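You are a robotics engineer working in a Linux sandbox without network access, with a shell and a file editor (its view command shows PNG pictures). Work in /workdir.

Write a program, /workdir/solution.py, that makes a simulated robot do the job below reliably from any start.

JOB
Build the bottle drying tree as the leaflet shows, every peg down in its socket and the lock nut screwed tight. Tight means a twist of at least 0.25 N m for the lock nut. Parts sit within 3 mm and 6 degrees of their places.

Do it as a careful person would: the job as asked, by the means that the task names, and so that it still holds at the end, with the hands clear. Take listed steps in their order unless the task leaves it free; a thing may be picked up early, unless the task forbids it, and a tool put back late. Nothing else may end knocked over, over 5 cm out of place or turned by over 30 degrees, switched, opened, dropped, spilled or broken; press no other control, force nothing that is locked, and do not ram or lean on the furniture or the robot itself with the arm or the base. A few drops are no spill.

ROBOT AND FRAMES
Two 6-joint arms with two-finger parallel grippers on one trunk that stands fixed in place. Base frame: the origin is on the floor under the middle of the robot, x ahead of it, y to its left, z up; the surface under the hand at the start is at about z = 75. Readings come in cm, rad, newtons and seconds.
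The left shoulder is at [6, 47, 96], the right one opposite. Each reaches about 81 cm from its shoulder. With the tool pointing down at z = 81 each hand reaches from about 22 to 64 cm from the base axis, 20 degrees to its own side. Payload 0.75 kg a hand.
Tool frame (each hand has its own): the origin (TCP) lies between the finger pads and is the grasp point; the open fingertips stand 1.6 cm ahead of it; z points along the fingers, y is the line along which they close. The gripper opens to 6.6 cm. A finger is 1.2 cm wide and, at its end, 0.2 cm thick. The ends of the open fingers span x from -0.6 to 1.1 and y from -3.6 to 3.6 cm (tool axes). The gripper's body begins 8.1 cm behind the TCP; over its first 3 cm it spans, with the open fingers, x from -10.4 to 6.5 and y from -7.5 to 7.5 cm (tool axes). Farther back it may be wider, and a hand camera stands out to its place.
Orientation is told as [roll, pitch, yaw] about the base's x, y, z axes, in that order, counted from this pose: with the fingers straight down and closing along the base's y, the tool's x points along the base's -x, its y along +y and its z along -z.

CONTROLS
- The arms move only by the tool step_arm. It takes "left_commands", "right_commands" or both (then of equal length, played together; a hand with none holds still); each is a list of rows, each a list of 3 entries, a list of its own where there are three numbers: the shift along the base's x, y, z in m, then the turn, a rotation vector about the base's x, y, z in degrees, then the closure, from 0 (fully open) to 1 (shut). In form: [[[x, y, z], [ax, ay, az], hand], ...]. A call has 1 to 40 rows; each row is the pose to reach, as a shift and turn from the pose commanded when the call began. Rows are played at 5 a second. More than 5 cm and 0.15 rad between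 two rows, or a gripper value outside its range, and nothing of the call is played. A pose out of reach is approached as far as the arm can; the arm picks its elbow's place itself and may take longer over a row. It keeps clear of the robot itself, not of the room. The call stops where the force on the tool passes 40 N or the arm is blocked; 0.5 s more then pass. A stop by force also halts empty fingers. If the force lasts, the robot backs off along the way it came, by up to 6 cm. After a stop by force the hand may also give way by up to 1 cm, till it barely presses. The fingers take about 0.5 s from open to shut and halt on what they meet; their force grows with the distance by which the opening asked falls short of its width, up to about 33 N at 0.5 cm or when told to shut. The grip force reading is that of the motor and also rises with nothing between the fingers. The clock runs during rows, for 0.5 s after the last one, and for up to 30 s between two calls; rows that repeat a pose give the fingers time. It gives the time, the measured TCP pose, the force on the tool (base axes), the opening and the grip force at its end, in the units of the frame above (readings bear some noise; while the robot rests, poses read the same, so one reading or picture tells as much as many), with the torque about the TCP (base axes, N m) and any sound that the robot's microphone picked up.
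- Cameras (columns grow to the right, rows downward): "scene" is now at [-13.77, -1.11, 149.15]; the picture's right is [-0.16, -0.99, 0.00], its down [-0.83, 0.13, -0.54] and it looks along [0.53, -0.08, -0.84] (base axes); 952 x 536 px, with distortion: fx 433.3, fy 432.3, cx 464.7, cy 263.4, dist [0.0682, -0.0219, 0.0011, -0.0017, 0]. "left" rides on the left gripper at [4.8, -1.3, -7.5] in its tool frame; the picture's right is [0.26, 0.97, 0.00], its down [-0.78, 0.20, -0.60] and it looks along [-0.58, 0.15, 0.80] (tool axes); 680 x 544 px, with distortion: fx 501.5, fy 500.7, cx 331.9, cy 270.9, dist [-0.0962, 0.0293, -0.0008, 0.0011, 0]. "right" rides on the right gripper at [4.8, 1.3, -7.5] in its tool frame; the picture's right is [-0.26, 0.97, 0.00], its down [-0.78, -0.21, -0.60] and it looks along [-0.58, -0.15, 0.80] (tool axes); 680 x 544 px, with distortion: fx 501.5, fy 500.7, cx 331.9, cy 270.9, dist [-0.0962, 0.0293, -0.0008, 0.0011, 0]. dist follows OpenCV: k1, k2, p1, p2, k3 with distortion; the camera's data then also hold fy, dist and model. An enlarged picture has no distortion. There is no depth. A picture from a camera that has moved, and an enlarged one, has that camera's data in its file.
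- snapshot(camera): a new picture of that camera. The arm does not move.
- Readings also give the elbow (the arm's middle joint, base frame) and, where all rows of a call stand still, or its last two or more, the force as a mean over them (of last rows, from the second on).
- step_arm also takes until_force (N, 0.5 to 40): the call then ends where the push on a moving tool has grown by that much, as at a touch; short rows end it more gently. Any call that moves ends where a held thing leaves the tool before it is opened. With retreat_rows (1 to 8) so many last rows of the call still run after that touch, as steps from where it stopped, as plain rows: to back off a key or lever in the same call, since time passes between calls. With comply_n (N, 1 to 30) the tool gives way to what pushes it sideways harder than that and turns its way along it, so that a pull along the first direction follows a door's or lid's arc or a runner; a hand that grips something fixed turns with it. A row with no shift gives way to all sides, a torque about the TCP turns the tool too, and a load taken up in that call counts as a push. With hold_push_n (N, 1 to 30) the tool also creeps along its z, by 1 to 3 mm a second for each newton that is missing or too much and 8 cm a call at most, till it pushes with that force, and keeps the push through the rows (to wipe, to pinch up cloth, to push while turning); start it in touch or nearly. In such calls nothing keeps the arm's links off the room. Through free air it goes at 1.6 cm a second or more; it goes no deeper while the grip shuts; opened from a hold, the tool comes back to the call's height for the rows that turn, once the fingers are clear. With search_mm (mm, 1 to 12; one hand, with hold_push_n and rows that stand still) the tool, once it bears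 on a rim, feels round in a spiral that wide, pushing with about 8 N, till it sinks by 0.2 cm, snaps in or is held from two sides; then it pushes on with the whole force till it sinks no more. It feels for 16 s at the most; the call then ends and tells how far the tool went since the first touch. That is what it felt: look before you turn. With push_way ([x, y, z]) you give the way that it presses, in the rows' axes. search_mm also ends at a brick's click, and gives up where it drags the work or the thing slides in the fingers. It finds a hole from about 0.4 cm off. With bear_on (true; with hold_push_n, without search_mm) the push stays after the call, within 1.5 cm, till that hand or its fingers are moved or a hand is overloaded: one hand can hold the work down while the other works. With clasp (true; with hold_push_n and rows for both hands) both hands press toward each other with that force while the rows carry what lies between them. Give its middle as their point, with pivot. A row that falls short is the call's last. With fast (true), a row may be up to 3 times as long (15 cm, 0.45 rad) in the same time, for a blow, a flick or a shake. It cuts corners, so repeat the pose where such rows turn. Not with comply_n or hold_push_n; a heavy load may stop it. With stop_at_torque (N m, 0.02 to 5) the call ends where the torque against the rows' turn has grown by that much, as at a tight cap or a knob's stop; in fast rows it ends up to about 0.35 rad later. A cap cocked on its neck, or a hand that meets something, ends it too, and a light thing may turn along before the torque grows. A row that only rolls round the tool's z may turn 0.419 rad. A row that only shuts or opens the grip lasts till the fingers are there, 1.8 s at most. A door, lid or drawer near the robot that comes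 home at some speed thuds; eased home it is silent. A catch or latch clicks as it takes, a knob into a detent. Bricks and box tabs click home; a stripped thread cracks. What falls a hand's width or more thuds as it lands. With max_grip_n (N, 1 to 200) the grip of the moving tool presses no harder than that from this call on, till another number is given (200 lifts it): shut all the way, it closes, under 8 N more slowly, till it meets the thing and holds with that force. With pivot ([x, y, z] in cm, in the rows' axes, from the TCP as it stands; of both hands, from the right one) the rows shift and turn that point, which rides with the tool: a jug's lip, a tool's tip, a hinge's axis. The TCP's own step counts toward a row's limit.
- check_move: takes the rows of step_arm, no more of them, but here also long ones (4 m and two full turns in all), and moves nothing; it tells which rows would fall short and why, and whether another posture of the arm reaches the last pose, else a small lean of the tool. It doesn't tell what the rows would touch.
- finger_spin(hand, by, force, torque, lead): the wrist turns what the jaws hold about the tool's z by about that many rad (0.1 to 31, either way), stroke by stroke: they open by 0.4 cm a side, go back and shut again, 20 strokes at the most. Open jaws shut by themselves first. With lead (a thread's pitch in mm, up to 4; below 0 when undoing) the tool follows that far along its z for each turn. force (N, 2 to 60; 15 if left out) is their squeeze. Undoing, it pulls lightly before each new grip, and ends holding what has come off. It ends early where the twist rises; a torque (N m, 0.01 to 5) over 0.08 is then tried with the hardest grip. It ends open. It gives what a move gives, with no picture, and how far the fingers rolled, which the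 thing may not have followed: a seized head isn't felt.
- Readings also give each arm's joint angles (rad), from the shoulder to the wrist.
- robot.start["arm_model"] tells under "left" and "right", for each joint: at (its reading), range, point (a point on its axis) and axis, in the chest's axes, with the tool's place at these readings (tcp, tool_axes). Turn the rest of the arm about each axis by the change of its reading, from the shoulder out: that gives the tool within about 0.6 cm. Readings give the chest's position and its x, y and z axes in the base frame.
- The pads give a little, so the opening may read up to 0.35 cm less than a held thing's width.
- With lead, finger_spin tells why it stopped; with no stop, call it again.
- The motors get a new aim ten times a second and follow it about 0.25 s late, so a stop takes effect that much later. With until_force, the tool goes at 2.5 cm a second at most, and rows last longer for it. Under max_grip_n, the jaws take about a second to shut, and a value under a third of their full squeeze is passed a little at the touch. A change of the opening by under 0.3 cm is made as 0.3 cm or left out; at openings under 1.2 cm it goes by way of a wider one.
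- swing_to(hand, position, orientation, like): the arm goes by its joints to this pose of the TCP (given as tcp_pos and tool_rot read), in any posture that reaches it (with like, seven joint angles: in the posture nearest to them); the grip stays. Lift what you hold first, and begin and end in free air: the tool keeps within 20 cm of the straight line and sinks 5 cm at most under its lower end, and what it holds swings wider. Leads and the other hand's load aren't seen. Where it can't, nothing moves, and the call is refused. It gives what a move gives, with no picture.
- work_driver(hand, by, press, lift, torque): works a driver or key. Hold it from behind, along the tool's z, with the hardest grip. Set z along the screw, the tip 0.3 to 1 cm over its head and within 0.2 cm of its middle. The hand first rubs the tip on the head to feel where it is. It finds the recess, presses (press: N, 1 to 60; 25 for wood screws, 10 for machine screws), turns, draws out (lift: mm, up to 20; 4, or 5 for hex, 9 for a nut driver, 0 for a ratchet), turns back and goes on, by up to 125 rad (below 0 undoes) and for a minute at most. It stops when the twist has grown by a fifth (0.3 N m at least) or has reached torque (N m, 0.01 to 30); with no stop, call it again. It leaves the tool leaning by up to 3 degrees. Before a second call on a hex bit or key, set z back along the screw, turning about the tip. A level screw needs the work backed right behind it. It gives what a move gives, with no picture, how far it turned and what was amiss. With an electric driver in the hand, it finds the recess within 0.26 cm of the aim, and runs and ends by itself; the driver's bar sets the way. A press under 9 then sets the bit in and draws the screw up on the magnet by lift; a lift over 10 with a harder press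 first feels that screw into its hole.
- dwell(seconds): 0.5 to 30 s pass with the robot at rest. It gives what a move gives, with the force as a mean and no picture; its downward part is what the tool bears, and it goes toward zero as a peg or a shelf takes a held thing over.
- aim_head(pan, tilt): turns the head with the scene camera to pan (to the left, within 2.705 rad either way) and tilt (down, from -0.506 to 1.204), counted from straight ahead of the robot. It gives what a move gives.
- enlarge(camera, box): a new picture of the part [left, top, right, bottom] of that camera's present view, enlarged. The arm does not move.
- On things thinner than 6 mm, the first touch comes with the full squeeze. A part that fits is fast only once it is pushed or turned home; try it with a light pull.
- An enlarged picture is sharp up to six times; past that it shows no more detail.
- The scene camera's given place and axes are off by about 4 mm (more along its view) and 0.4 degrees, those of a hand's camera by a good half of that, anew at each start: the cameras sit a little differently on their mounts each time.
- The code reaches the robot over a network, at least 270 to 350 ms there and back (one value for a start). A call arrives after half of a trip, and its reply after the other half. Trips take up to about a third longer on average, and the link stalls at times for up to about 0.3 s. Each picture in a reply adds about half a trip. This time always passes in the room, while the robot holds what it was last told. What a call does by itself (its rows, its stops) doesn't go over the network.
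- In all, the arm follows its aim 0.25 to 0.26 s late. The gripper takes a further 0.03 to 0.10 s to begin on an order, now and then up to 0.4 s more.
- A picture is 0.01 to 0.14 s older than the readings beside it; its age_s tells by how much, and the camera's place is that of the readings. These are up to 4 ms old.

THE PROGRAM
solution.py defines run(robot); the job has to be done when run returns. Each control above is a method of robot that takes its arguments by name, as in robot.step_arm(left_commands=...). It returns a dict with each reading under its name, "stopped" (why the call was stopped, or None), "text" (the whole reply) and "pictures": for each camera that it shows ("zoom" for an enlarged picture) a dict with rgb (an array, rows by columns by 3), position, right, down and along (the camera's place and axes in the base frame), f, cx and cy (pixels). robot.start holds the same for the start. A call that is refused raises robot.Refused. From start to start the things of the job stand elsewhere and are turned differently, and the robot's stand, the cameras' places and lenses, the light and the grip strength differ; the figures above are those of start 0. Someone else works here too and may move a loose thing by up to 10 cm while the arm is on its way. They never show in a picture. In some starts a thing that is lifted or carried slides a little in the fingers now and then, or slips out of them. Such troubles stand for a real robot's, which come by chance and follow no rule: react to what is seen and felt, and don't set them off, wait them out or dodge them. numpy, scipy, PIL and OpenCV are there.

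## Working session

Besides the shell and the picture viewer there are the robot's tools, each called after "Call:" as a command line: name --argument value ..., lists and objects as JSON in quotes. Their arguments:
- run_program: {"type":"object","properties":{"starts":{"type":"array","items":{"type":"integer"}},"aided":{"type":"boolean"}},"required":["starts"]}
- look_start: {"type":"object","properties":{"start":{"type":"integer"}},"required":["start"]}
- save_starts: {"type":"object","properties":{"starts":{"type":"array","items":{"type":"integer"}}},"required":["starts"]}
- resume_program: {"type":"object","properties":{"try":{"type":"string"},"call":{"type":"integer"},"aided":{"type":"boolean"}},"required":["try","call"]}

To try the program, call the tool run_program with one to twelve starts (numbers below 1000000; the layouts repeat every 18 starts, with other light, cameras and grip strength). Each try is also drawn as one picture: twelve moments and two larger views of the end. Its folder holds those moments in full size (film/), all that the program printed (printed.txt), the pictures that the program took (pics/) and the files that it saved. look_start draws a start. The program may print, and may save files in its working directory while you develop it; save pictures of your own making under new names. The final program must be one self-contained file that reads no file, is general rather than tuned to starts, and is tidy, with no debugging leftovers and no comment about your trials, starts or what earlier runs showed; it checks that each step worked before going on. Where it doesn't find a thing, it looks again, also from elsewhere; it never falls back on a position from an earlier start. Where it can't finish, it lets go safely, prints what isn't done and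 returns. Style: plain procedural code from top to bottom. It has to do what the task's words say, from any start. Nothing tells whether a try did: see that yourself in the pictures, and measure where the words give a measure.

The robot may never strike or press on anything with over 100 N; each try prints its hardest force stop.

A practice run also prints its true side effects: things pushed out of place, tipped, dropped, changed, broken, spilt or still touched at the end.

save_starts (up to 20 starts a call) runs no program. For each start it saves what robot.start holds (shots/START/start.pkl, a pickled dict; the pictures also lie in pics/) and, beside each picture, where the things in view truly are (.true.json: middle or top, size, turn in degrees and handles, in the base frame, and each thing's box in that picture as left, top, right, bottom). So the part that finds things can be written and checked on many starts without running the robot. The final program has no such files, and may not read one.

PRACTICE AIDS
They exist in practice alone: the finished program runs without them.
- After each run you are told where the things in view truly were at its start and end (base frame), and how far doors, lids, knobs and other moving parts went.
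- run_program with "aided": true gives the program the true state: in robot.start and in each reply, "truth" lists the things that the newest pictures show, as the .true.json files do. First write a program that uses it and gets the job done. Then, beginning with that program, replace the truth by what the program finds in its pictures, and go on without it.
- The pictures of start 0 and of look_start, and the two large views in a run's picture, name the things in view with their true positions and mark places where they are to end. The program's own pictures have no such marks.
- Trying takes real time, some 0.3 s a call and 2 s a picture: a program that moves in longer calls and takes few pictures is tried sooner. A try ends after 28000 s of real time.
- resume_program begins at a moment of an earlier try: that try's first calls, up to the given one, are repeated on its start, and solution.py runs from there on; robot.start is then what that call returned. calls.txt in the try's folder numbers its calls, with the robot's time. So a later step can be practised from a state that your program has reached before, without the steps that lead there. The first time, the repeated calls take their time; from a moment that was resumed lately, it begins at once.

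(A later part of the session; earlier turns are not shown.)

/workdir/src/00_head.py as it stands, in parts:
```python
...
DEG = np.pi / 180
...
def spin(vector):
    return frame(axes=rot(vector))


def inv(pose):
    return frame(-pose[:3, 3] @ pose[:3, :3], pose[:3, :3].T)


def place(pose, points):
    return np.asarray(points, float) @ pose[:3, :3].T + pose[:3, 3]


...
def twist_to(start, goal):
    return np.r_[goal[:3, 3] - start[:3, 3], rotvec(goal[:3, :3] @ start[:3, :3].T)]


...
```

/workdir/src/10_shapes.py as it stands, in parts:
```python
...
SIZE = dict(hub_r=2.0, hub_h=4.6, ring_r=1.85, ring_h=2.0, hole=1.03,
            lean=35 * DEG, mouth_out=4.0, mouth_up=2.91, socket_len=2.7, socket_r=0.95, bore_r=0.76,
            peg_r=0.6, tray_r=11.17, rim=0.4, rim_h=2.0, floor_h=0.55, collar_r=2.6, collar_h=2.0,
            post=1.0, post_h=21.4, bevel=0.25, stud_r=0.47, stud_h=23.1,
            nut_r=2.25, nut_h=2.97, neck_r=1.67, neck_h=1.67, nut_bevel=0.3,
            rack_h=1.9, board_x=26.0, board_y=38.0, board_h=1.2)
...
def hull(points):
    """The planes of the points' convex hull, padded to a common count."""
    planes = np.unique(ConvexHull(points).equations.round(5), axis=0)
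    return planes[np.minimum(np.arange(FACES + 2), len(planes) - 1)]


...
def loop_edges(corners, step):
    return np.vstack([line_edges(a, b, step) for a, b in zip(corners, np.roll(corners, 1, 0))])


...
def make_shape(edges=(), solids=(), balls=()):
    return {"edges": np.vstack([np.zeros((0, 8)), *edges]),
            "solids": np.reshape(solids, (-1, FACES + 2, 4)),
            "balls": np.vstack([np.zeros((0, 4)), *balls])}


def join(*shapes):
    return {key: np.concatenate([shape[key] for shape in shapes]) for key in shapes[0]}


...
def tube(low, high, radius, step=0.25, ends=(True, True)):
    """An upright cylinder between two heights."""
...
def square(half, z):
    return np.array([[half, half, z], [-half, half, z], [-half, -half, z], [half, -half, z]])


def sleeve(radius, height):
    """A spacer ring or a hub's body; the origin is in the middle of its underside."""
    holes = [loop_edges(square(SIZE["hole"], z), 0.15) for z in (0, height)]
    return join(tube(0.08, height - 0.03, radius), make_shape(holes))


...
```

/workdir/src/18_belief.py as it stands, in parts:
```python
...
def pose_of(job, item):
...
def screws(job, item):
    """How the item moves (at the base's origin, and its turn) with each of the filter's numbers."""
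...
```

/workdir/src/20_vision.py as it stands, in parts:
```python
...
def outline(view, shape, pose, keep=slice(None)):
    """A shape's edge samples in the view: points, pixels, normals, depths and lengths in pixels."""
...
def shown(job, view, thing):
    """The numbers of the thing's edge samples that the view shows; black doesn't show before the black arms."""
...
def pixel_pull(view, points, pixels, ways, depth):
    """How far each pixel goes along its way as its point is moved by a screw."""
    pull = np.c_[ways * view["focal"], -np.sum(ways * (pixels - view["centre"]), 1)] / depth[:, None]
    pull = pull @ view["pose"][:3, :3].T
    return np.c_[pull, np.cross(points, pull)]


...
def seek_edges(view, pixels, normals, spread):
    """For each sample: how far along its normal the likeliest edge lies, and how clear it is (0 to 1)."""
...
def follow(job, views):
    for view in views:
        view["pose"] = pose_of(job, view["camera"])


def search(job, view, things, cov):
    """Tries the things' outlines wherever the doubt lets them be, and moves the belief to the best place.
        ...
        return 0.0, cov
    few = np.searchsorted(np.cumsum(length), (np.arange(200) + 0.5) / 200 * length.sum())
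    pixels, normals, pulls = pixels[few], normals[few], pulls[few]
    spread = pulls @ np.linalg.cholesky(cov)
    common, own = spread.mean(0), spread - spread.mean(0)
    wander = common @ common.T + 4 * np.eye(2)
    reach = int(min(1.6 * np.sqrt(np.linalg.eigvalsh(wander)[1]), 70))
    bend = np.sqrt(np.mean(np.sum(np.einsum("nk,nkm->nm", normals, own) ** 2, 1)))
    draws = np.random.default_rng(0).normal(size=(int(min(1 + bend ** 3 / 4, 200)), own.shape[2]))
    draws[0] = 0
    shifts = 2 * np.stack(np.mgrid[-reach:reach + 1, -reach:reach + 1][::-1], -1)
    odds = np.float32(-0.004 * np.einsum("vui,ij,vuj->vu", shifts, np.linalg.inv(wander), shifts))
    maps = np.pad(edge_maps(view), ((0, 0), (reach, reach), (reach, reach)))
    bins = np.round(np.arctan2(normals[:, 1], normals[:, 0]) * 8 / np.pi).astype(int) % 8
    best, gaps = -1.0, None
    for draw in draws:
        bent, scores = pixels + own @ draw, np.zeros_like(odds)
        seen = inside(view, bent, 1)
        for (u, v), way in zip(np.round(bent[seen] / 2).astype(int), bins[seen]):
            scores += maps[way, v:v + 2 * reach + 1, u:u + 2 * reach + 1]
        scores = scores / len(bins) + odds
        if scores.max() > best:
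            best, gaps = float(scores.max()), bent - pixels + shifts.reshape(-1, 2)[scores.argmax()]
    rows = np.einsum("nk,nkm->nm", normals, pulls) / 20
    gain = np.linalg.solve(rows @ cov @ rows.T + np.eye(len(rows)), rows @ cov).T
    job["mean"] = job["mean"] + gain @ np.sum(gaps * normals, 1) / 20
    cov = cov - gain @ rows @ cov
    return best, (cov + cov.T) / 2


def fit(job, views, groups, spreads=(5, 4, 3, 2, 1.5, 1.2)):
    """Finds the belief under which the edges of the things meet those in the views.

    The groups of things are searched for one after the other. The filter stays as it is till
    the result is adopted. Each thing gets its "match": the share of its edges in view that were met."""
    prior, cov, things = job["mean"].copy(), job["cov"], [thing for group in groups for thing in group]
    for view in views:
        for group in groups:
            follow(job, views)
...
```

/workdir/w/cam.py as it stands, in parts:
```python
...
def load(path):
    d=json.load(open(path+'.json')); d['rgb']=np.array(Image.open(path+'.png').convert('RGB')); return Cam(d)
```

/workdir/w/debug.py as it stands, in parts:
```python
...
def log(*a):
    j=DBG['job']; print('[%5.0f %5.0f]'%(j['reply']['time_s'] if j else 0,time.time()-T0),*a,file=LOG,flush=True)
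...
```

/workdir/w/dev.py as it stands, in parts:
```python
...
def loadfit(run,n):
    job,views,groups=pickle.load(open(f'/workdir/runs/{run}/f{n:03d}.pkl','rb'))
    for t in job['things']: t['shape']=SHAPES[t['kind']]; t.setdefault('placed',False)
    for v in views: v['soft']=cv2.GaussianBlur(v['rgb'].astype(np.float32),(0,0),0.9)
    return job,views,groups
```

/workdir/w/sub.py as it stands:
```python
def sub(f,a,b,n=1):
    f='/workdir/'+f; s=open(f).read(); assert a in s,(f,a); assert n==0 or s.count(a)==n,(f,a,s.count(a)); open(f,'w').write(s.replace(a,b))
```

```bash
cd /workdir; for s in 2 4; do echo "== $s"; grep -E "TRIAL|PLAN|TROUBLE|REPLY" runs/020_start$s/log.txt | cut -c15-220; done; tail -5 runs/020_start0/log.txt | cut -c1-250; ls runs/020_start0
```

```text
== 2
PLAN ring [ 51.95 -29.69  76.25] az 76 tilt 55 az on post 69 fall 3.5 0.4s
TRIAL D [ 0.01 -0.03] 4 OK 4.5 [ 0.01  0.08 -0.43] [-0.07 -0.14 -1.77] [-0.08 -0.16 -2.4 ] tray -0.1 pads [-0.01 -0.04  1.5 ]
TRIAL E [ 0.01 -0.03] 4 OK 0 [-0.06 -0.1  -1.36] tray 0.2 pads [-0.03 -0.12  1.47]
TRIAL F [ 0.01 -0.03] 4 OK 8.6 [-0.03 -0.12 -0.27] [-0.04 -0.03 -1.38] [-0.07 -0.06 -1.58] tray 0.1 pads [-0.06 -0.16  1.47]
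TRIAL D [-0.15  0.11] 3 OK 4.3 [ 0.1  -0.13 -0.1 ] [ 0.06 -0.2  -1.41] [ 0.05 -0.21 -2.08] tray 0.1 pads [-0.16 -0.07  1.48]
TRIAL E [-0.15  0.11] 3 FAIL -9 [-0.15  0.24  0.18] [-0.04  0.11  0.2 ] [-0.05  0.24  0.13] tray 0.1 pads [-0.17 -0.01  1.36]
TRIAL F [-0.15  0.11] 3 OK 8.1 [ 0.05 -0.1  -0.03] [ 0.05 -0.34 -1.54] [ 0.12 -0.37 -2.05] tray 0.1 pads [-0.21 -0.06  1.32]
TRIAL D [-0.02  0.05] -3 OK 4.0 [ 0.09 -0.15 -0.04] [-0.09 -0.29 -2.41] [-0.1  -0.35 -2.75] tray -0.2 pads [-0.19 -0.19  1.28]
  REPLY None ["right joints allow a turn about the tool's z of: [4.189, -1.745]", 'heard: thud']
TRIAL E [-0.02  0.05] -3 FAIL -9 [ 0.06 -0.02 -0.23] [-0.28  0.22  0.  ] [ 0.11  0.14 -0.26] tray -0.6 pads [-0.   -0.22  0.08]
TROUBLE the ring is not seen in the hand
== 4
PLAN ring [ 52.12 -42.82  76.13] az 86 tilt 60 az on post 9 fall 0.1 0.8s
TRIAL D [-0.04 -0.01] 7 OK 4.0 [-0.03  0.04  0.2 ] [-0.17 -0.03 -1.5 ] [-0.17 -0.03 -1.87] tray -0.6 pads [0.1  0.01 1.48]
TRIAL E [-0.04 -0.01] 7 OK -3 [-0.03  0.01  0.03] [-0.12  0.06 -0.05] [-0.19  0.07 -0.67] tray -0.1 pads [ 0.16 -0.02  1.07]
TRIAL F [-0.04 -0.01] 7 FAIL 8.1 [ 0.04 -0.01  0.05] [-0.15  0.01 -0.85] [-0.15  0.05 -1.15] tray -0.8 pads [ 0.16 -0.02  1.04]
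TRIAL D [ 0.04 -0.1 ] -2 FAIL 4.0 [-0.05  0.02  0.18] [-0.07  0.02 -0.98] [-0.08  0.04 -1.11] tray -0.9 pads [ 0.14 -0.02  0.98]
TROUBLE the ring is not seen in the hand
[   43    83] travel left tcp [ 34.57   3.79 104.73] miss [0.21 0.01 0.2 ] [-0.18 -0.26  0.26] F [-5.9, 8.6, -2.0] M [0.32, 0.09, 0.05] w 6.6 lead [ 5 -6 -7  1 -5  0] ++---+
[   43    87] fit 4 surprise 7.7 cam 2.18,4.78 | base 0.64/2836 d0.14,0.0 long 0.06/248 d0.15,0.1 long 0.06/158 d0.16,0.1 ring 0.41/184 d0.15,0.1 red 0.85/687 d0.14,0.1
[   43    87] fit 5 surprise 7.7 cam 2.17,4.77 | base 0.64/2840 d0.16,0.0 long 0.05/248 d0.17,0.1 long 0.01/158 d0.18,0.1 ring 0.56/183 d0.17,0.1 red 0.85/687 d0.16,0.1
[   43    87]   REJECTED
[   43    87] TROUBLE the left camera does not find the base
calls.txt
f001.pkl
f002.pkl
f003.pkl
f004.pkl
f005.pkl
film
film.png
log.txt
motion.txt
pics
printed.txt
solution.py
```

```bash
cd /workdir; cat w/rf.py w/dev.py w/zf.py w/det.py; ls runs | tail -30; du -sh runs; df -h . | tail -1
```

```text
# rf.py run n [n..] : replay fits; overlay before/after
exec(open('w/dev.py').read())
ims=[]; both=os.environ.get('BOTH'); crop=bool(os.environ.get('CROP'))
for n in sys.argv[2:]:
    job,views,groups=loadfit(sys.argv[1],int(n)); T=[t for g in groups for t in g]
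    if both: ims+=[overlay(job,v,T,crop=crop) for v in views]
    t0=time.time(); r=fit(job,views,groups); adopt(job,r); print(n,'%.1fs'%(time.time()-t0),'surprise %.1f'%r['surprise'],' '.join('%s %.2f/%d'%(t['kind'],t['match'],t['seen']) for t in T if t['seen']>150))
    ims+=[overlay(job,v,T,crop=crop) for v in views]
sheet(ims,'w/a.png',int(os.environ.get('COLS',2)),int(os.environ.get('CELL',700)))
import glob,json,pickle,sys,time,os
from PIL import Image
for _f in sorted(glob.glob('/workdir/src/[0-9]*.py')): exec(compile(open(_f).read(),_f,'exec'))
np.set_printoptions(precision=2,suppress=True,linewidth=200)
def loadpic(path):
    path=path[:-4] if path.endswith('.png') else path
    d=json.load(open(path+'.json')); d['rgb']=np.array(Image.open(path+'.png').convert('RGB')); return d
class Fake:
    def __init__(s,n): s.start=pickle.load(open(f'/workdir/shots/{n%18}/start.pkl','rb'))
def survey_job(run,n):
    job=new_job(Fake(n)); fs=sorted(glob.glob(f'/workdir/runs/{run}_start{n}/pics/*.png'))[3:]
    for h,arm in job['arms'].items(): arm['read']=backward(h,frame([28,-58*SIDE[h],108],tool_axes(-0.4*SIDE[h],0)))
    P=[loadpic(f) for f in fs[:4]]; cam=job['cameras']['scene']; cam['anchor']=told_pose(P[0])
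    V=[make_view(job,cam,p) for p in P]; job['overview']=V[0]
    return job,V
def truth(n): return json.load(open(f'/workdir/shots/{n%18}/pics/000_scene.true.json'))['things']
def overlay(job,view,things,sc=1,crop=False):
    follow(job,[view])
    im=cv2.resize(view['rgb'],None,fx=sc,fy=sc,interpolation=cv2.INTER_CUBIC); allp=[]
    for t in things:
        k=shown(job,view,t)
        if len(k)==0: continue
        P,uv,n,d,l=outline(view,t['shape'],pose_of(job,t),k); gap,cl=seek_edges(view,uv,n,1.2); allp.append(uv)
        for (u,v),g,c in zip(uv,gap,cl):
            cv2.circle(im,(int((u+.5)*sc*16-8),int((v+.5)*sc*16-8)),18,(0,255,0) if abs(g)<1.8 and c>.25 else (0,200,255),-1,cv2.LINE_AA,4)
    if crop and allp:
        a=np.vstack(allp)*sc; lo=np.maximum(a.min(0)-25,0).astype(int); hi=(a.max(0)+25).astype(int); im=im[lo[1]:hi[1],lo[0]:hi[0]]
    return im
def sheet(ims,path,cols=3,cell=None):
    if cell:
        ims=[cv2.resize(i,None,fx=min(cell/i.shape[1],cell/i.shape[0]),fy=min(cell/i.shape[1],cell/i.shape[0]),interpolation=cv2.INTER_AREA) for i in ims]
    w=max(i.shape[1] for i in ims);h=max(i.shape[0] for i in ims)
    M=np.zeros((h*((len(ims)+cols-1)//cols),w*cols,3),np.uint8)
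    for k,i in enumerate(ims): M[k//cols*h:k//cols*h+i.shape[0],k%cols*w:k%cols*w+i.shape[1]]=i
    Image.fromarray(M).save(path)
POST={0:(47,-10.4),2:(57,-5.4),6:(57,-5.4),3:(47,-15.4),16:(47,-15.4),8:(52,-5.4),11:(52,-5.4),17:(52,-5.4),9:(47,-.4),12:(52,-.4)}
def post(n): return np.array([*POST.get(n%18,(47,-5.4)),76.2])
def loadfit(run,n):
    job,views,groups=pickle.load(open(f'/workdir/runs/{run}/f{n:03d}.pkl','rb'))
    for t in job['things']: t['shape']=SHAPES[t['kind']]; t.setdefault('placed',False)
    for v in views: v['soft']=cv2.GaussianBlur(v['rgb'].astype(np.float32),(0,0),0.9)
    return job,views,groups
# zf.py run:n:kind[:z] ... : refit, zoom on the held (or nearest placed/any) thing of that kind in every view, raw|overlay
exec(open('w/dev.py').read())
ims=[]; R=int(os.environ.get('R',380)); W=float(os.environ.get('W',4))
for a in sys.argv[1:]:
    run,n,kind,*z=a.split(':'); job,views,groups=loadfit(run,int(n)); T=[t for g in groups for t in g]
    if not os.environ.get('PRE'): adopt(job,fit(job,views,groups))
    follow(job,views)
    c=[t for t in T if t['kind']==kind]; t=([t for t in c if 'hand' in t['parent']] or [min(c,key=lambda t:norm(pose_of(job,t)[:3,3]-views[0]['pose'][:3,3]-12*views[0]['pose'][:3,2]))])[0]
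    P=pose_of(job,t); print(a,P[:3,3],'yaw %.1f'%(heading(P[:3,0])/DEG),'tilt',P[:2,2]/DEG,'match %.2f'%t.get('match',0),'base',pose_of(job,job['base'])[:3,3],'yaw %.1f'%(heading(pose_of(job,job['base'])[:3,0])/DEG))
    for v in views:
        uv,d=project(v,place(P,Z*float(z[0] if z else 1))); sc=R/2/(W*v['focal'][0]/d[0])
        raw=cv2.resize(v['rgb'],None,fx=sc,fy=sc,interpolation=cv2.INTER_CUBIC); g=dict(v); g['rgb']=(255*(v['rgb']/255.)**0.6).astype(np.uint8); raw=(255*(raw/255.)**0.6).astype(np.uint8)
        ims+=[cv2.getRectSubPix(i,(R,R),tuple(map(float,uv[0]*sc))) for i in (raw,overlay(job,g,T,sc))]
sheet(ims,'w/a.png',int(os.environ.get('COLS',4)))
exec(open('w/dev.py').read())
VERBOSE=len(sys.argv)==2
ims=[]
for n in map(int,sys.argv[1:]):
    t0=time.time(); job,V=survey_job('007',n); views=V[1:]
    find_base(job,V[:1]); t1=time.time(); s=[find_rack(job,views,k) for k in ('long','short')]; t2=time.time()
    miss=find_parts(job,views,[new_thing(job,k) for k in ('ring','ring','ring','red','red','green','nut')])
    print(n,'time %.0f %.0f %.0f'%(t1-t0,t2-t1,time.time()-t2),'missing',[m['kind'] for m in miss],'racks',np.array(s),'base',pose_of(job,job['base'])[:3,3]-post(n),'%.1f %.2f'%(heading(pose_of(job,job['base'])[:3,0])/DEG,job['base']['match']))
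    T=truth(n); o=[]
    for t in job['things']:
        P=pose_of(job,t); k=t['kind']
        if k in('ring','red','green'):
            c=place(P,MIDDLE[k]*Z); b=min(T,key=lambda b:norm(b['centre']-c))
            o.append('%s %.2f e%.1f y%.0f t%.0f/%d'%(k,t['match'],norm(c-b['centre']),wrap(heading(P[:3,0])/DEG-b['yaw'],90),angle(P[:3,2],Z)/DEG,b['tilt']))
        elif k not in('long','short','base'): o.append('%s %.2f %s'%(k,t['match'],np.round((P[:3,3]-pose_of(job,job['base'])[:3,3])[:2],1)))
    print('   ',' | '.join(o))
    ims+=[overlay(job,v,job['things']) for v in V]
sheet(ims[:4],'w/a.png',2)
009_start2
010_start1
010_start2
011_start1
011_start2
011_start4
011_start5
012_start2
012_start4
013_start1
013_start2
014_start2
015_start1
016_start1
017_start0
017_start1
017_start2
017_start3
017_start4
018_start1
019_start0
019_start1
019_start2
019_start3
019_start4
020_start0
020_start2
020_start3
020_start4
020_start6
1.8G	runs
/dev/vda        252G  3.3G   78G   4% /
```

```bash
cd /workdir
export OMP_NUM_THREADS=1; ls runs/020_start4/f0*.pkl | tail -3; tail -12 runs/020_start4/log.txt | cut -c1-220; BOTH=1 python3 w/rf.py 020_start0 4
```

```text
runs/020_start4/f010.pkl
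runs/020_start4/f011.pkl
runs/020_start4/f012.pkl
[  148   296] go right tcp [ 47.22  -6.02 100.72] miss [ 0.14 -0.06  0.01] [-0.19 -0.01 -0.14] F [0.1, -0.5, -8.5] M [0.13, -0.02, 0.26] w 3.64 lead [ -4 -45 -11 -12  -1  10] ---++-
[  151   301] travel right tcp [ 47.2   -6.05 101.86] miss [-0.   -0.08  0.06] [ 0.09 -0.01 -0.01] F [-9.7, -12.8, -1.3] M [-0.16, -0.09, -0.24] w 3.64 lead [ -2   0 -19  -8  -2   2] -+-+--
[  151   306] fit 11 surprise 0.8 cam 0.01,0.01 0.05,0.04 | base 0.74/1731 ring 0.95/162 green 0.88/893 red 0.82/808 ring 0.77/559
[  155   310] go right tcp [47.35 -6.02 99.5 ] miss [ 0.12  0.05 -0.04] [ 0.03 -0.1   0.02] F [3.3, 2.2, 5.1] M [0.16, 0.12, 0.25] w 3.64 lead [ 4 -6  1 -4  4  0] +++-++
[  157   316] settle 0.04 right tcp [47.21 -6.09 99.52] miss [-0.02 -0.01 -0.02] [-0.06  0.06  0.04] F [9.3, 16.3, -1.5] M [-0.12, 0.04, -0.27] w 3.64 lead [  3 -46   1  -6  -2   3] +-+--+
[  160   323] set_grip right tcp [47.08 -5.9  98.86]  F [-1.3, -1.4, 5.2] M [-0.11, -0.13, -0.24] w 3.72 lead [ 0  0  3 -3 -1  4] +++--+
[  164   335] set_grip right tcp [47.12 -5.94 97.81]  F [-2.7, -3.0, 7.0] M [0.13, -0.14, 0.22] w 3.63 lead [-5  1  6 -1  1 10] -+++-+
[  166   339] TRIAL D [ 0.04 -0.1 ] -2 FAIL 4.0 [-0.05  0.02  0.18] [-0.07  0.02 -0.98] [-0.08  0.04 -1.11] tray -0.9 pads [ 0.14 -0.02  0.98]
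[  168   344] go right tcp [ 47.43  -5.97 101.13] miss [ 0.32 -0.05  0.48] [ 0.27 -0.59 -0.18] F [4.1, 9.5, -4.0] M [-0.12, 0.08, -0.27] w 3.63 lead [ -2 -45  -9  -6   0   6] ---++-
[  171   349] travel right tcp [ 47.26  -5.94 101.92] miss [0.07 0.05 0.17] [ 0.1  -0.36 -0.08] F [-9.6, -13.1, -1.1] M [-0.13, -0.08, -0.27] w 3.63 lead [ -3  -5 -14  -6  -4   1] -+-+--
[  171   354] fit 12 surprise 4.2 cam 0.01,0.01 0.06,0.06 | base 0.74/1722 ring 0.95/170 green 0.87/893 red 0.83/808 ring 0.34/853 d0.20,3.3
[  171   354] TROUBLE the ring is not seen in the hand
4 0.5s surprise 7.7 base 0.64/2836 long 0.06/248 long 0.06/158 ring 0.41/184 red 0.85/687
```

View /workdir/w/a.png

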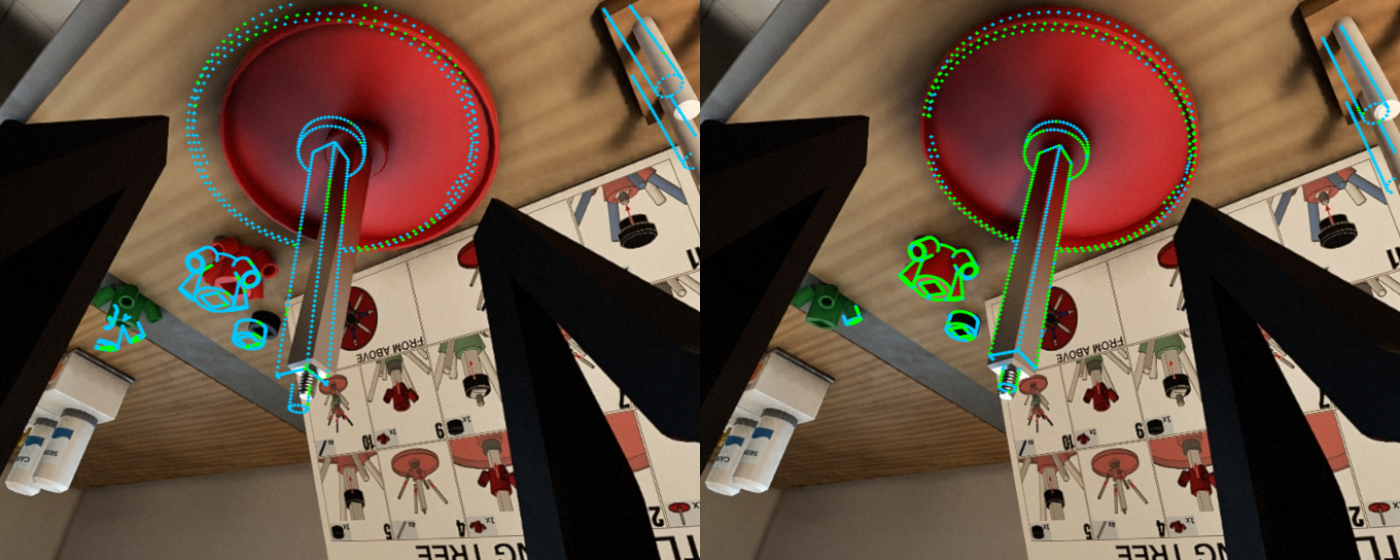

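```bash
cd /workdir; export OMP_NUM_THREADS=1; R=330 W=3.5 python3 w/zf.py 020_start4:11:ring 020_start4:12:ring
```

```text
020_start4:11:ring [ 47.66  -5.93 100.48] yaw -0.4 tilt [-0.3  0.2] match 0.77 base [47.65 -5.86 76.11] yaw -0.9
020_start4:12:ring [ 47.69  -5.83 100.78] yaw -1.1 tilt [2.78 0.91] match 0.34 base [47.65 -5.87 76.11] yaw -0.9
```

View /workdir/w/a.png

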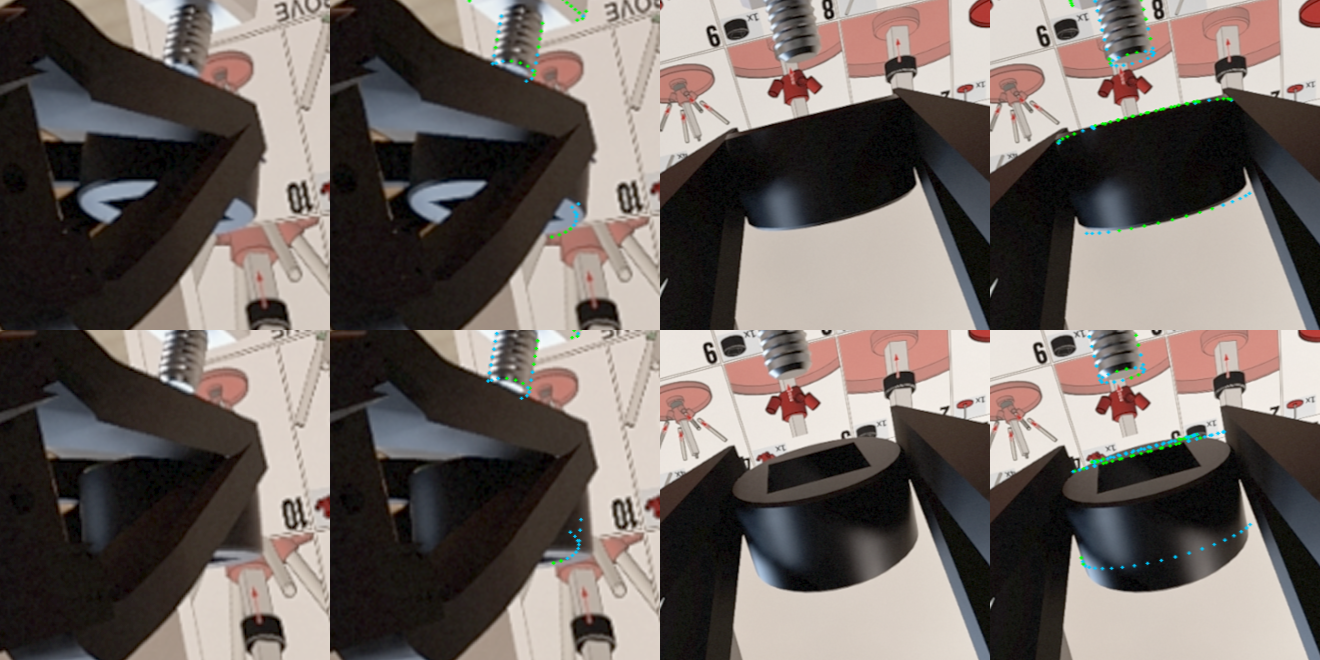

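```bash
cd /workdir; rm -rf bak/src_b; cp -r src bak/src_b; cat w/sub.py; python3 - <<'E'
exec(open('w/sub.py').read())
sub('src/10_shapes.py','''    holes = [loop_edges(square(SIZE["hole"], z), 0.15) for z in (0, height)]
    return join(tube(0.08, height - 0.03, radius), make_shape(holes))''',
'''    holes = [loop_edges(square(SIZE["hole"], z), 0.15) for z in (0.05, height - 0.03)]
    bow = np.linspace(-1, 1, 6) * np.arccos(SIZE["hole"] / radius)
    wall = np.array([[radius * np.cos(turn), radius * np.sin(turn), z] for turn in bow for z in (0.08, height - 0.03)])
    walls = [hull(place(spin(Z * turn * DEG), wall)) for turn in (0, 90, 180, 270)]
    return join(dict(tube(0.08, height - 0.03, radius), solids=np.array(walls)), make_shape(holes))''')
sub('src/20_vision.py','''    draws = np.random.default_rng(0).normal(size=(int(min(1 + bend ** 3 / 4, 200)), own.shape[2]))
    draws[0] = 0
''','''    count = int(min(1 + bend ** 3 / 4, 240))
    draws = np.random.default_rng(0).normal(size=(count, own.shape[2]))
    draws[0] = 0
''')
sub('src/20_vision.py','''    best, gaps = -1.0, None
    for draw in draws:
        bent,''','''    best, gaps, chosen = -1.0, None, draws[0]
    for index, draw in enumerate(draws):
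        if index > count / 2:
            draw = chosen + draw * 0.5 * 0.2 ** (2 * index / count - 1)
        bent,''')
sub('src/20_vision.py','''            best, gaps = float(scores.max()), bent - pixels + shifts.reshape(-1, 2)[scores.argmax()]''','''            best, chosen, gaps = float(scores.max()), draw, bent - pixels + shifts.reshape(-1, 2)[scores.argmax()]''')
E
cat > w/reg.py <<'E'
# reg.py glob : replay fits, print overall match
exec(open('w/dev.py').read())
for f in sorted(sum((glob.glob('/workdir/runs/'+a) for a in sys.argv[1:]),[])):
    run,n=f.split('/')[-2],int(f[-7:-4]); job,views,groups=loadfit(run,n); T=[t for g in groups for t in g]
    t0=time.time(); r=fit(job,views,groups)
    print(run,n,'%.1fs'%(time.time()-t0),'s%.0f'%r['surprise'],'met %.2f'%(sum(t['match']*t['seen'] for t in T)/sum(t['seen'] for t in T)),' '.join('%s %.2f/%d'%(t['kind'],t['match'],t['seen']) for t in T if t['seen']>500))
E
export OMP_NUM_THREADS=1; python3 w/reg.py '020_start*/f00[14].pkl' '019_start*/f00[14].pkl' '017_start*/f00[14].pkl'
```

```text
def sub(f,a,b,n=1):
    f='/workdir/'+f; s=open(f).read(); assert a in s,(f,a); assert n==0 or s.count(a)==n,(f,a,s.count(a)); open(f,'w').write(s.replace(a,b))
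017_start0 1 0.8s s7 met 0.83 base 0.82/3126 red 0.82/1130
017_start0 4 0.6s s8 met 0.83 base 0.82/3008 red 0.84/691
017_start1 1 0.7s s18 met 0.89 base 0.91/3041 red 0.79/960
017_start1 4 0.7s s7 met 0.82 base 0.81/3144 green 0.70/606 red 0.82/721
017_start2 1 0.5s s2 met 0.88 base 0.87/3080
017_start2 4 0.6s s6 met 0.88 base 0.86/2894
017_start3 1 0.6s s3 met 0.88 base 0.88/3132 red 0.85/1072
017_start3 4 0.6s s5 met 0.79 base 0.87/3052 green 0.76/526 red 0.70/678
017_start4 1 0.6s s3 met 0.80 base 0.88/3086 red 0.81/1090
017_start4 4 0.6s s6 met 0.86 base 0.86/3001 red 0.82/698
019_start0 1 0.7s s7 met 0.83 base 0.82/3121 red 0.82/1128
019_start0 4 0.7s s9 met 0.83 base 0.82/3000 red 0.85/690
019_start1 1 0.8s s19 met 0.89 base 0.90/3042 red 0.81/960
019_start1 4 0.8s s7 met 0.82 base 0.81/3133 green 0.69/605 red 0.83/722
019_start2 1 0.6s s3 met 0.89 base 0.87/3088
019_start2 4 0.6s s6 met 0.87 base 0.85/2883
019_start3 1 0.7s s3 met 0.88 base 0.88/3096 red 0.85/1071
019_start3 4 0.7s s5 met 0.78 base 0.86/3051 green 0.76/527 red 0.70/675
019_start4 1 0.7s s3 met 0.81 base 0.88/3076 red 0.82/1085
019_start4 4 0.6s s6 met 0.87 base 0.87/3003 red 0.83/699
020_start0 1 0.7s s7 met 0.83 base 0.81/3127 red 0.83/1132
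020_start0 4 0.6s s6 met 0.63 base 0.63/2962 red 0.87/684
020_start2 1 0.6s s3 met 0.88 base 0.87/3074
020_start2 4 0.6s s5 met 0.87 base 0.84/2907
020_start3 1 0.6s s2 met 0.87 base 0.88/3082 red 0.84/1078
020_start3 4 0.6s s5 met 0.78 base 0.87/3063 green 0.76/528 red 0.68/678
020_start4 1 0.7s s3 met 0.81 base 0.89/3076 red 0.81/1085
020_start4 4 0.7s s6 met 0.86 base 0.87/2983 red 0.82/698
020_start6 1 0.7s s3 met 0.86 base 0.88/2974 red 0.81/1090
020_start6 4 0.6s s3 met 0.91 base 0.91/2824 red 0.82/625
```

```bash
cd /workdir; export OMP_NUM_THREADS=1; cat > w/t.py <<'E'
exec(open('w/dev.py').read())
for run in ('019_start0','020_start0'):
    job,views,groups=loadfit(run,4); T=[t for g in groups for t in g]; arm=job['arms']['left']
    print(run,arm['read'],pose_of(job,job['base'])[:3,3],pose_of(job,job['board'])[:3,3],np.sqrt(np.diag(job['cov']))[job['base']['slot']])
    p0=pose_of(job,views[0]['camera'])
    for k in range(3):
        r=fit(job,views,groups); job['mean']=r['mean']; print('  ',r['surprise'],job['base']['match'],twist_to(p0,pose_of(job,views[0]['camera']))*[1,1,1,57.3,57.3,57.3],job['mean'][arm['offset']]/DEG,job['mean'][job['arms']['right']['offset']]/DEG)
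E
python3 w/t.py; grep -E "fit|travel" runs/019_start0/log.txt | head -12 | cut -c1-200;  grep -E "fit|travel" runs/020_start0/log.txt | head -12 | cut -c1-200
```

```text
019_start0 [ 0.99  0.38  1.11 -0.02  1.39  0.05] [47.39 -9.98 76.27] [54.41 -9.97 76.23] [0.03 0.05 0.01 0.   0.   0.01]
   8.8435694215772 0.8199357554062174 [-0.18  0.39  0.89 -3.33  2.94  0.83] [-1.27 -1.24  0.37  4.26 -0.2  -0.08] [-0.57  0.58 -0.7   0.45  1.27 -2.46]
   0.6961172242337776 0.8168206247483786 [-0.17  0.39  0.86 -3.36  2.9   0.81] [-1.27 -1.24  0.43  4.26 -0.3  -0.12] [-0.59  0.58 -0.7   0.44  1.28 -2.47]
   0.5384311262663386 0.81027276222232 [-0.17  0.39  0.85 -3.36  2.9   0.82] [-1.27 -1.24  0.43  4.26 -0.31 -0.1 ] [-0.59  0.59 -0.71  0.43  1.28 -2.46]
020_start0 [ 0.99  0.38  1.11 -0.02  1.38  0.06] [ 47.4  -10.05  76.24] [ 54.43 -10.04  76.2 ] [0.03 0.05 0.01 0.   0.   0.01]
   6.232278774037638 0.632247672281795 [-0.46  0.55  1.58 -2.61  2.6   0.6 ] [-0.9  -1.62 -0.31  3.56  1.24  0.05] [-0.5   0.56 -0.56  0.45  1.12 -2.51]
   2.794301463426674 0.8088682059608431 [-0.17  0.35  0.85 -3.42  2.9   0.8 ] [-1.26 -1.21  0.39  4.29 -0.34 -0.1 ] [-0.66  0.5  -0.53  0.45  1.15 -2.56]
   0.5045616530682316 0.8099729954480789 [-0.17  0.35  0.83 -3.43  2.88  0.8 ] [-1.26 -1.2   0.41  4.28 -0.39 -0.11] [-0.67  0.5  -0.54  0.44  1.15 -2.56]
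[   20    33] travel right tcp [ 32.19 -21.03 104.46] miss [-0.02 -0.11  0.13] [ 0.01 -0.01 -0.28] F [-6.9, -8.9, -3.5] M [-0.28, 0.16, 0.05] w 6.6 lead [  3   3 -14  -1  -8  -2] ++---+
[   20    36] fit 1 surprise 7.1 cam 0.82,2.38 | base 0.82/3121 d0.46,0.1 long 0.86/205 d0.38,0.2 long 0.92/193 d0.38,0.1 long 0.78/190 d0.38,0.1 red 0.82/1128 d0.50,0.1 nut 0.96/198 d0.44,0.1
[   24    39] travel right tcp [ 25.96 -12.77 100.64] miss [-0.1   0.17 -0.1 ] [-0.15  0.02  0.58] F [0.1, 1.3, 6.6] M [-0.32, -0.03, -0.07] w 6.6 lead [ 0 -3  3 -3 -4  6] +++--+
[   24    41] fit 2 surprise 5.4 cam 0.42,0.23 | base 0.79/3055 d0.32,0.5 red 0.87/707 d0.32,0.0
[   29    46] travel right tcp [ 38.12 -30.   100.62] miss [ 0.13 -0.04 -0.13] [-0.14 -0.15 -0.05] F [11.2, 4.1, 1.0] M [-0.04, -0.14, -0.08] w 6.6 lead [ -2 -32   2   5   1  -2] --++--
[   29    48] fit 3 surprise 8.6 cam 0.18,0.27 | base 0.75/3043 d0.38,0.1 long 0.76/189 d0.31,0.2 long 0.90/179 d0.30,0.2 long 0.75/181 d0.32,0.2 long 0.88/173 d0.31,0.2 long 0.83/165 d0.31,0.2 long 0
[   35    53] travel right tcp [ 27.94 -56.11 107.98] miss [-0.06 -0.11 -0.02] [-0.06 -0.14  0.26] F [3.3, -1.1, -5.7] M [-0.05, -0.35, 0.05] w 6.6 lead [  3 -22 -16  -2   6  13] ----++
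[   42    60] travel left tcp [ 34.46   3.81 104.76] miss [ 0.12 -0.04  0.2 ] [-0.04 -0.16  0.12] F [-9.4, 14.2, -5.6] M [0.12, 0.18, 0.02] w 6.6 lead [  3  -8  -4   1 -10   1] ++---+
[   42    63] fit 4 surprise 8.9 cam 0.99,4.52 | base 0.82/2999 d0.40,0.2 long 0.94/230 d0.46,0.3 ring 0.92/185 d0.44,0.2 green 0.76/236 d0.53,0.3 red 0.84/690 d0.40,0.2
[   46    66] travel left tcp [ 41.91  11.39 100.97] miss [-0.02 -0.   -0.02] [-0.05 -0.38  0.  ] F [14.5, -12.3, 2.9] M [0.28, 0.19, -0.06] w 6.6 lead [ -4 -38  -6   6   1  -1] --++--
[   46    68] fit 5 surprise 3.2 cam 0.24,0.22 | base 0.74/3066 d0.10,0.1 long 0.73/202 d0.14,0.1 ring 0.80/174 d0.10,0.1 ring 0.92/203 red 0.75/412 d0.24,0.1 green 0.83/411 red 0.73/298 nut 0.93/317
[   51    72] travel left tcp [ 26.54  -2.49 100.83] miss [-0.08  0.06 -0.16] [ 0.31  0.16 -0.33] F [-2.9, 17.9, -4.4] M [-0.27, 0.07, -0.13] w 6.6 lead [  3  -8 -12  -4   2   8] ++--++
[   20    47] travel right tcp [ 32.22 -20.93 104.51] miss [ 0.   -0.01  0.18] [ 0.11 -0.3  -0.13] F [-6.5, -7.6, -1.9] M [-0.24, 0.26, -0.01] w 6.6 lead [  1   4 -14   2  -4  -2] ++---+
[   20    50] fit 1 surprise 7.2 cam 0.82,2.44 | base 0.81/3126 d0.46,0.1 long 0.88/205 d0.38,0.2 long 0.93/193 d0.38,0.1 long 0.80/189 d0.38,0.1 red 0.83/1133 d0.50,0.1 nut 0.96/190 d0.44,0.1
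[   24    55] travel right tcp [ 26.01 -12.95 100.64] miss [-0.05 -0.01 -0.11] [-0.34  0.31  0.16] F [0.9, 0.7, 5.3] M [-0.26, 0.18, -0.09] w 6.6 lead [ 2 -2  3 -6 -8  6] +++--+
[   24    57] fit 2 surprise 4.9 cam 0.40,0.26 | base 0.80/3072 d0.29,0.5 red 0.85/661 d0.29,0.0
[   29    63] travel right tcp [ 38.09 -29.97 100.57] miss [ 0.09 -0.01 -0.17] [-0.01 -0.1  -0.06] F [12.3, 5.0, 1.3] M [-0.13, 0.18, 0.06] w 6.6 lead [ -2 -32   0   2   0   0] --++--
[   29    66] fit 3 surprise 8.3 cam 0.16,0.27 | base 0.75/3046 d0.37,0.1 long 0.74/189 d0.32,0.2 long 0.90/180 d0.31,0.2 long 0.73/182 d0.33,0.2 long 0.85/173 d0.33,0.2 long 0.84/165 d0.32,0.2 long 0
[   36    73] travel right tcp [ 27.9  -56.07 107.95] miss [-0.1  -0.07 -0.05] [-0.18  0.14  0.1 ] F [1.9, -0.5, -7.8] M [-0.05, -0.36, 0.05] w 6.6 lead [ -1 -23 -16   1   4   6] ----++
[   43    83] travel left tcp [ 34.57   3.79 104.73] miss [0.21 0.01 0.2 ] [-0.18 -0.26  0.26] F [-5.9, 8.6, -2.0] M [0.32, 0.09, 0.05] w 6.6 lead [ 5 -6 -7  1 -5  0] ++---+
[   43    87] fit 4 surprise 7.7 cam 2.18,4.78 | base 0.64/2836 d0.14,0.0 long 0.06/248 d0.15,0.1 long 0.06/158 d0.16,0.1 ring 0.41/184 d0.15,0.1 red 0.85/687 d0.14,0.1
[   43    87] fit 5 surprise 7.7 cam 2.17,4.77 | base 0.64/2840 d0.16,0.0 long 0.05/248 d0.17,0.1 long 0.01/158 d0.18,0.1 ring 0.56/183 d0.17,0.1 red 0.85/687 d0.16,0.1
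```

```bash
cd /workdir; cp bak/src_b/20_vision.py src/20_vision.py; python3 - <<'E'
s=open('src/20_vision.py').read()
i=s.index('def fit(job'); 
s=s[:i]+'''def refine(job, views, things, prior):
    """Draws the things' edges onto the nearest ones in the views; gives the doubt that is left.

    Each thing gets its "seen", the length of its edges in view, and its "match", the share of them that were met."""
    stiff = np.linalg.inv(job["cov"])
    for turn, spread in enumerate((5, 4, 3, 2, 1.5, 1.2)):
        follow(job, views)
        if turn % 3 == 0:
            pairs = [(view, thing, keep) for view in views for thing in things for keep in [shown(job, view, thing)] if len(keep)]
        terms = []
        for view, thing, keep in pairs:
            points, pixels, normals, depth, length = outline(view, thing["shape"], pose_of(job, thing), keep)
            terms.append((screws(job, thing) - screws(job, view["camera"]), pixel_pull(view, points, pixels, normals, depth),
                          length, *seek_edges(view, pixels, normals, spread)))
        step = np.zeros(len(prior))
        for _ in range(4):
            total, pull = stiff.copy(), stiff @ (prior - job["mean"])
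            for motion, rows, length, gap, clear in terms:
                miss = (gap - rows @ (motion @ step)) / (0.6 * spread)
                trust = clear * np.minimum(length / 15, 1) / (1 + miss ** 2) ** 2 / (0.6 * spread) ** 2
                total += motion.T @ (rows.T @ (rows * trust[:, None])) @ motion
                pull += motion.T @ (rows.T @ (gap * trust))
            step = np.linalg.solve(total, pull)
        job["mean"] = job["mean"] + step
    for thing in things:
        mine = [term[2:] for term, pair in zip(terms, pairs) if pair[1] is thing]
        thing["seen"] = sum(length.sum() for length, _, _ in mine)
        met = sum(length @ (np.minimum(clear * 2, 1) * (np.abs(gap) < 1.8)) for length, gap, clear in mine)
        thing["match"] = met / max(thing["seen"], 1)
    cov = np.linalg.inv(total)
    return (cov + cov.T) / 2


def agreement(things):
    return sum(thing["match"] * thing["seen"] for thing in things) / max(1, sum(thing["seen"] for thing in things))


def fit(job, views, groups, start=None):
    """Finds the belief under which the edges of the things meet those in the views.

    The groups of things are searched for one after the other. The filter stays as it is till the result is adopted."""
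    prior, cov = job["mean"], job["cov"]
    job["mean"] = prior if start is None else start
    for view in views:
        for group in groups:
            follow(job, views)
            cov = search(job, view, group, cov)[1]
    cov = refine(job, views, [thing for group in groups for thing in group], prior)
    mean, job["mean"] = job["mean"], prior
    follow(job, views)
    return {"mean": mean, "cov": cov, "surprise": (mean - prior) @ np.linalg.solve(job["cov"], mean - prior)}


def adopt(job, result):
    job["mean"], job["cov"] = result["mean"], result["cov"]
'''
open('src/20_vision.py','w').write(s)
E
cat > w/t.py <<'E'
import re,glob,collections,numpy as np
D=collections.defaultdict(list)
for f in glob.glob('runs/01[5-9]*/log.txt')+glob.glob('runs/020*/log.txt'):
    for l in open(f):
        if ' fit ' in l:
            for k,m,s in re.findall(r'(\w+) (\d\.\d\d)/(\d+)',l.split('|')[1]):
                if int(s)>400: D[k].append(float(m))
for k,v in D.items(): print(k,len(v),np.round(np.percentile(v,[1,3,10,25,50,90]),2))
E
python3 w/t.py; python3 -c "
import json;d=json.load(open('shots/3/pics/000_scene.true.json'));print(d.keys());print(json.dumps(d['things'][:3]));print([t['name'] for t in d['things']])"
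```

```text
base 224 [0.24 0.35 0.61 0.74 0.81 0.88]
red 204 [0.35 0.48 0.73 0.78 0.83 0.87]
nut 48 [0.   0.12 0.52 0.74 0.77 0.87]
green 82 [0.69 0.7  0.76 0.8  0.81 0.87]
ring 86 [0.37 0.43 0.61 0.74 0.82 0.96]
long 43 [0.09 0.1  0.21 0.54 0.78 0.93]
short 1 [0.8 0.8 0.8 0.8 0.8 0.8]
dict_keys(['time_s', 'things'])
[{"name": "spacer ring", "centre": [41.0, -33.5, 77.2], "size": [3.8, 3.8, 2.0], "yaw": 178.0, "tilt": 0, "foot_top_z": [76.2, 78.2], "box": [480, 288, 496, 305]}, {"name": "peg hub", "centre": [54.0, -34.8, 78.5], "size": [9.6, 9.6, 4.6], "yaw": -90.0, "tilt": 0, "foot_top_z": [76.2, 80.8], "box": [454, 244, 488, 271]}, {"name": "long peg", "centre": [49.0, 19.2, 81.9], "size": [1.2, 1.2, 11.5], "yaw": -90.0, "tilt": 0, "foot_top_z": [76.2, 87.7], "box": [225, 313, 250, 345]}]
['spacer ring', 'peg hub', 'long peg', 'long peg', 'long peg', 'long peg', 'spacer ring', 'peg hub', 'long peg', 'long peg', 'long peg', 'long peg', 'spacer ring', 'peg hub', 'short peg', 'short peg']
```

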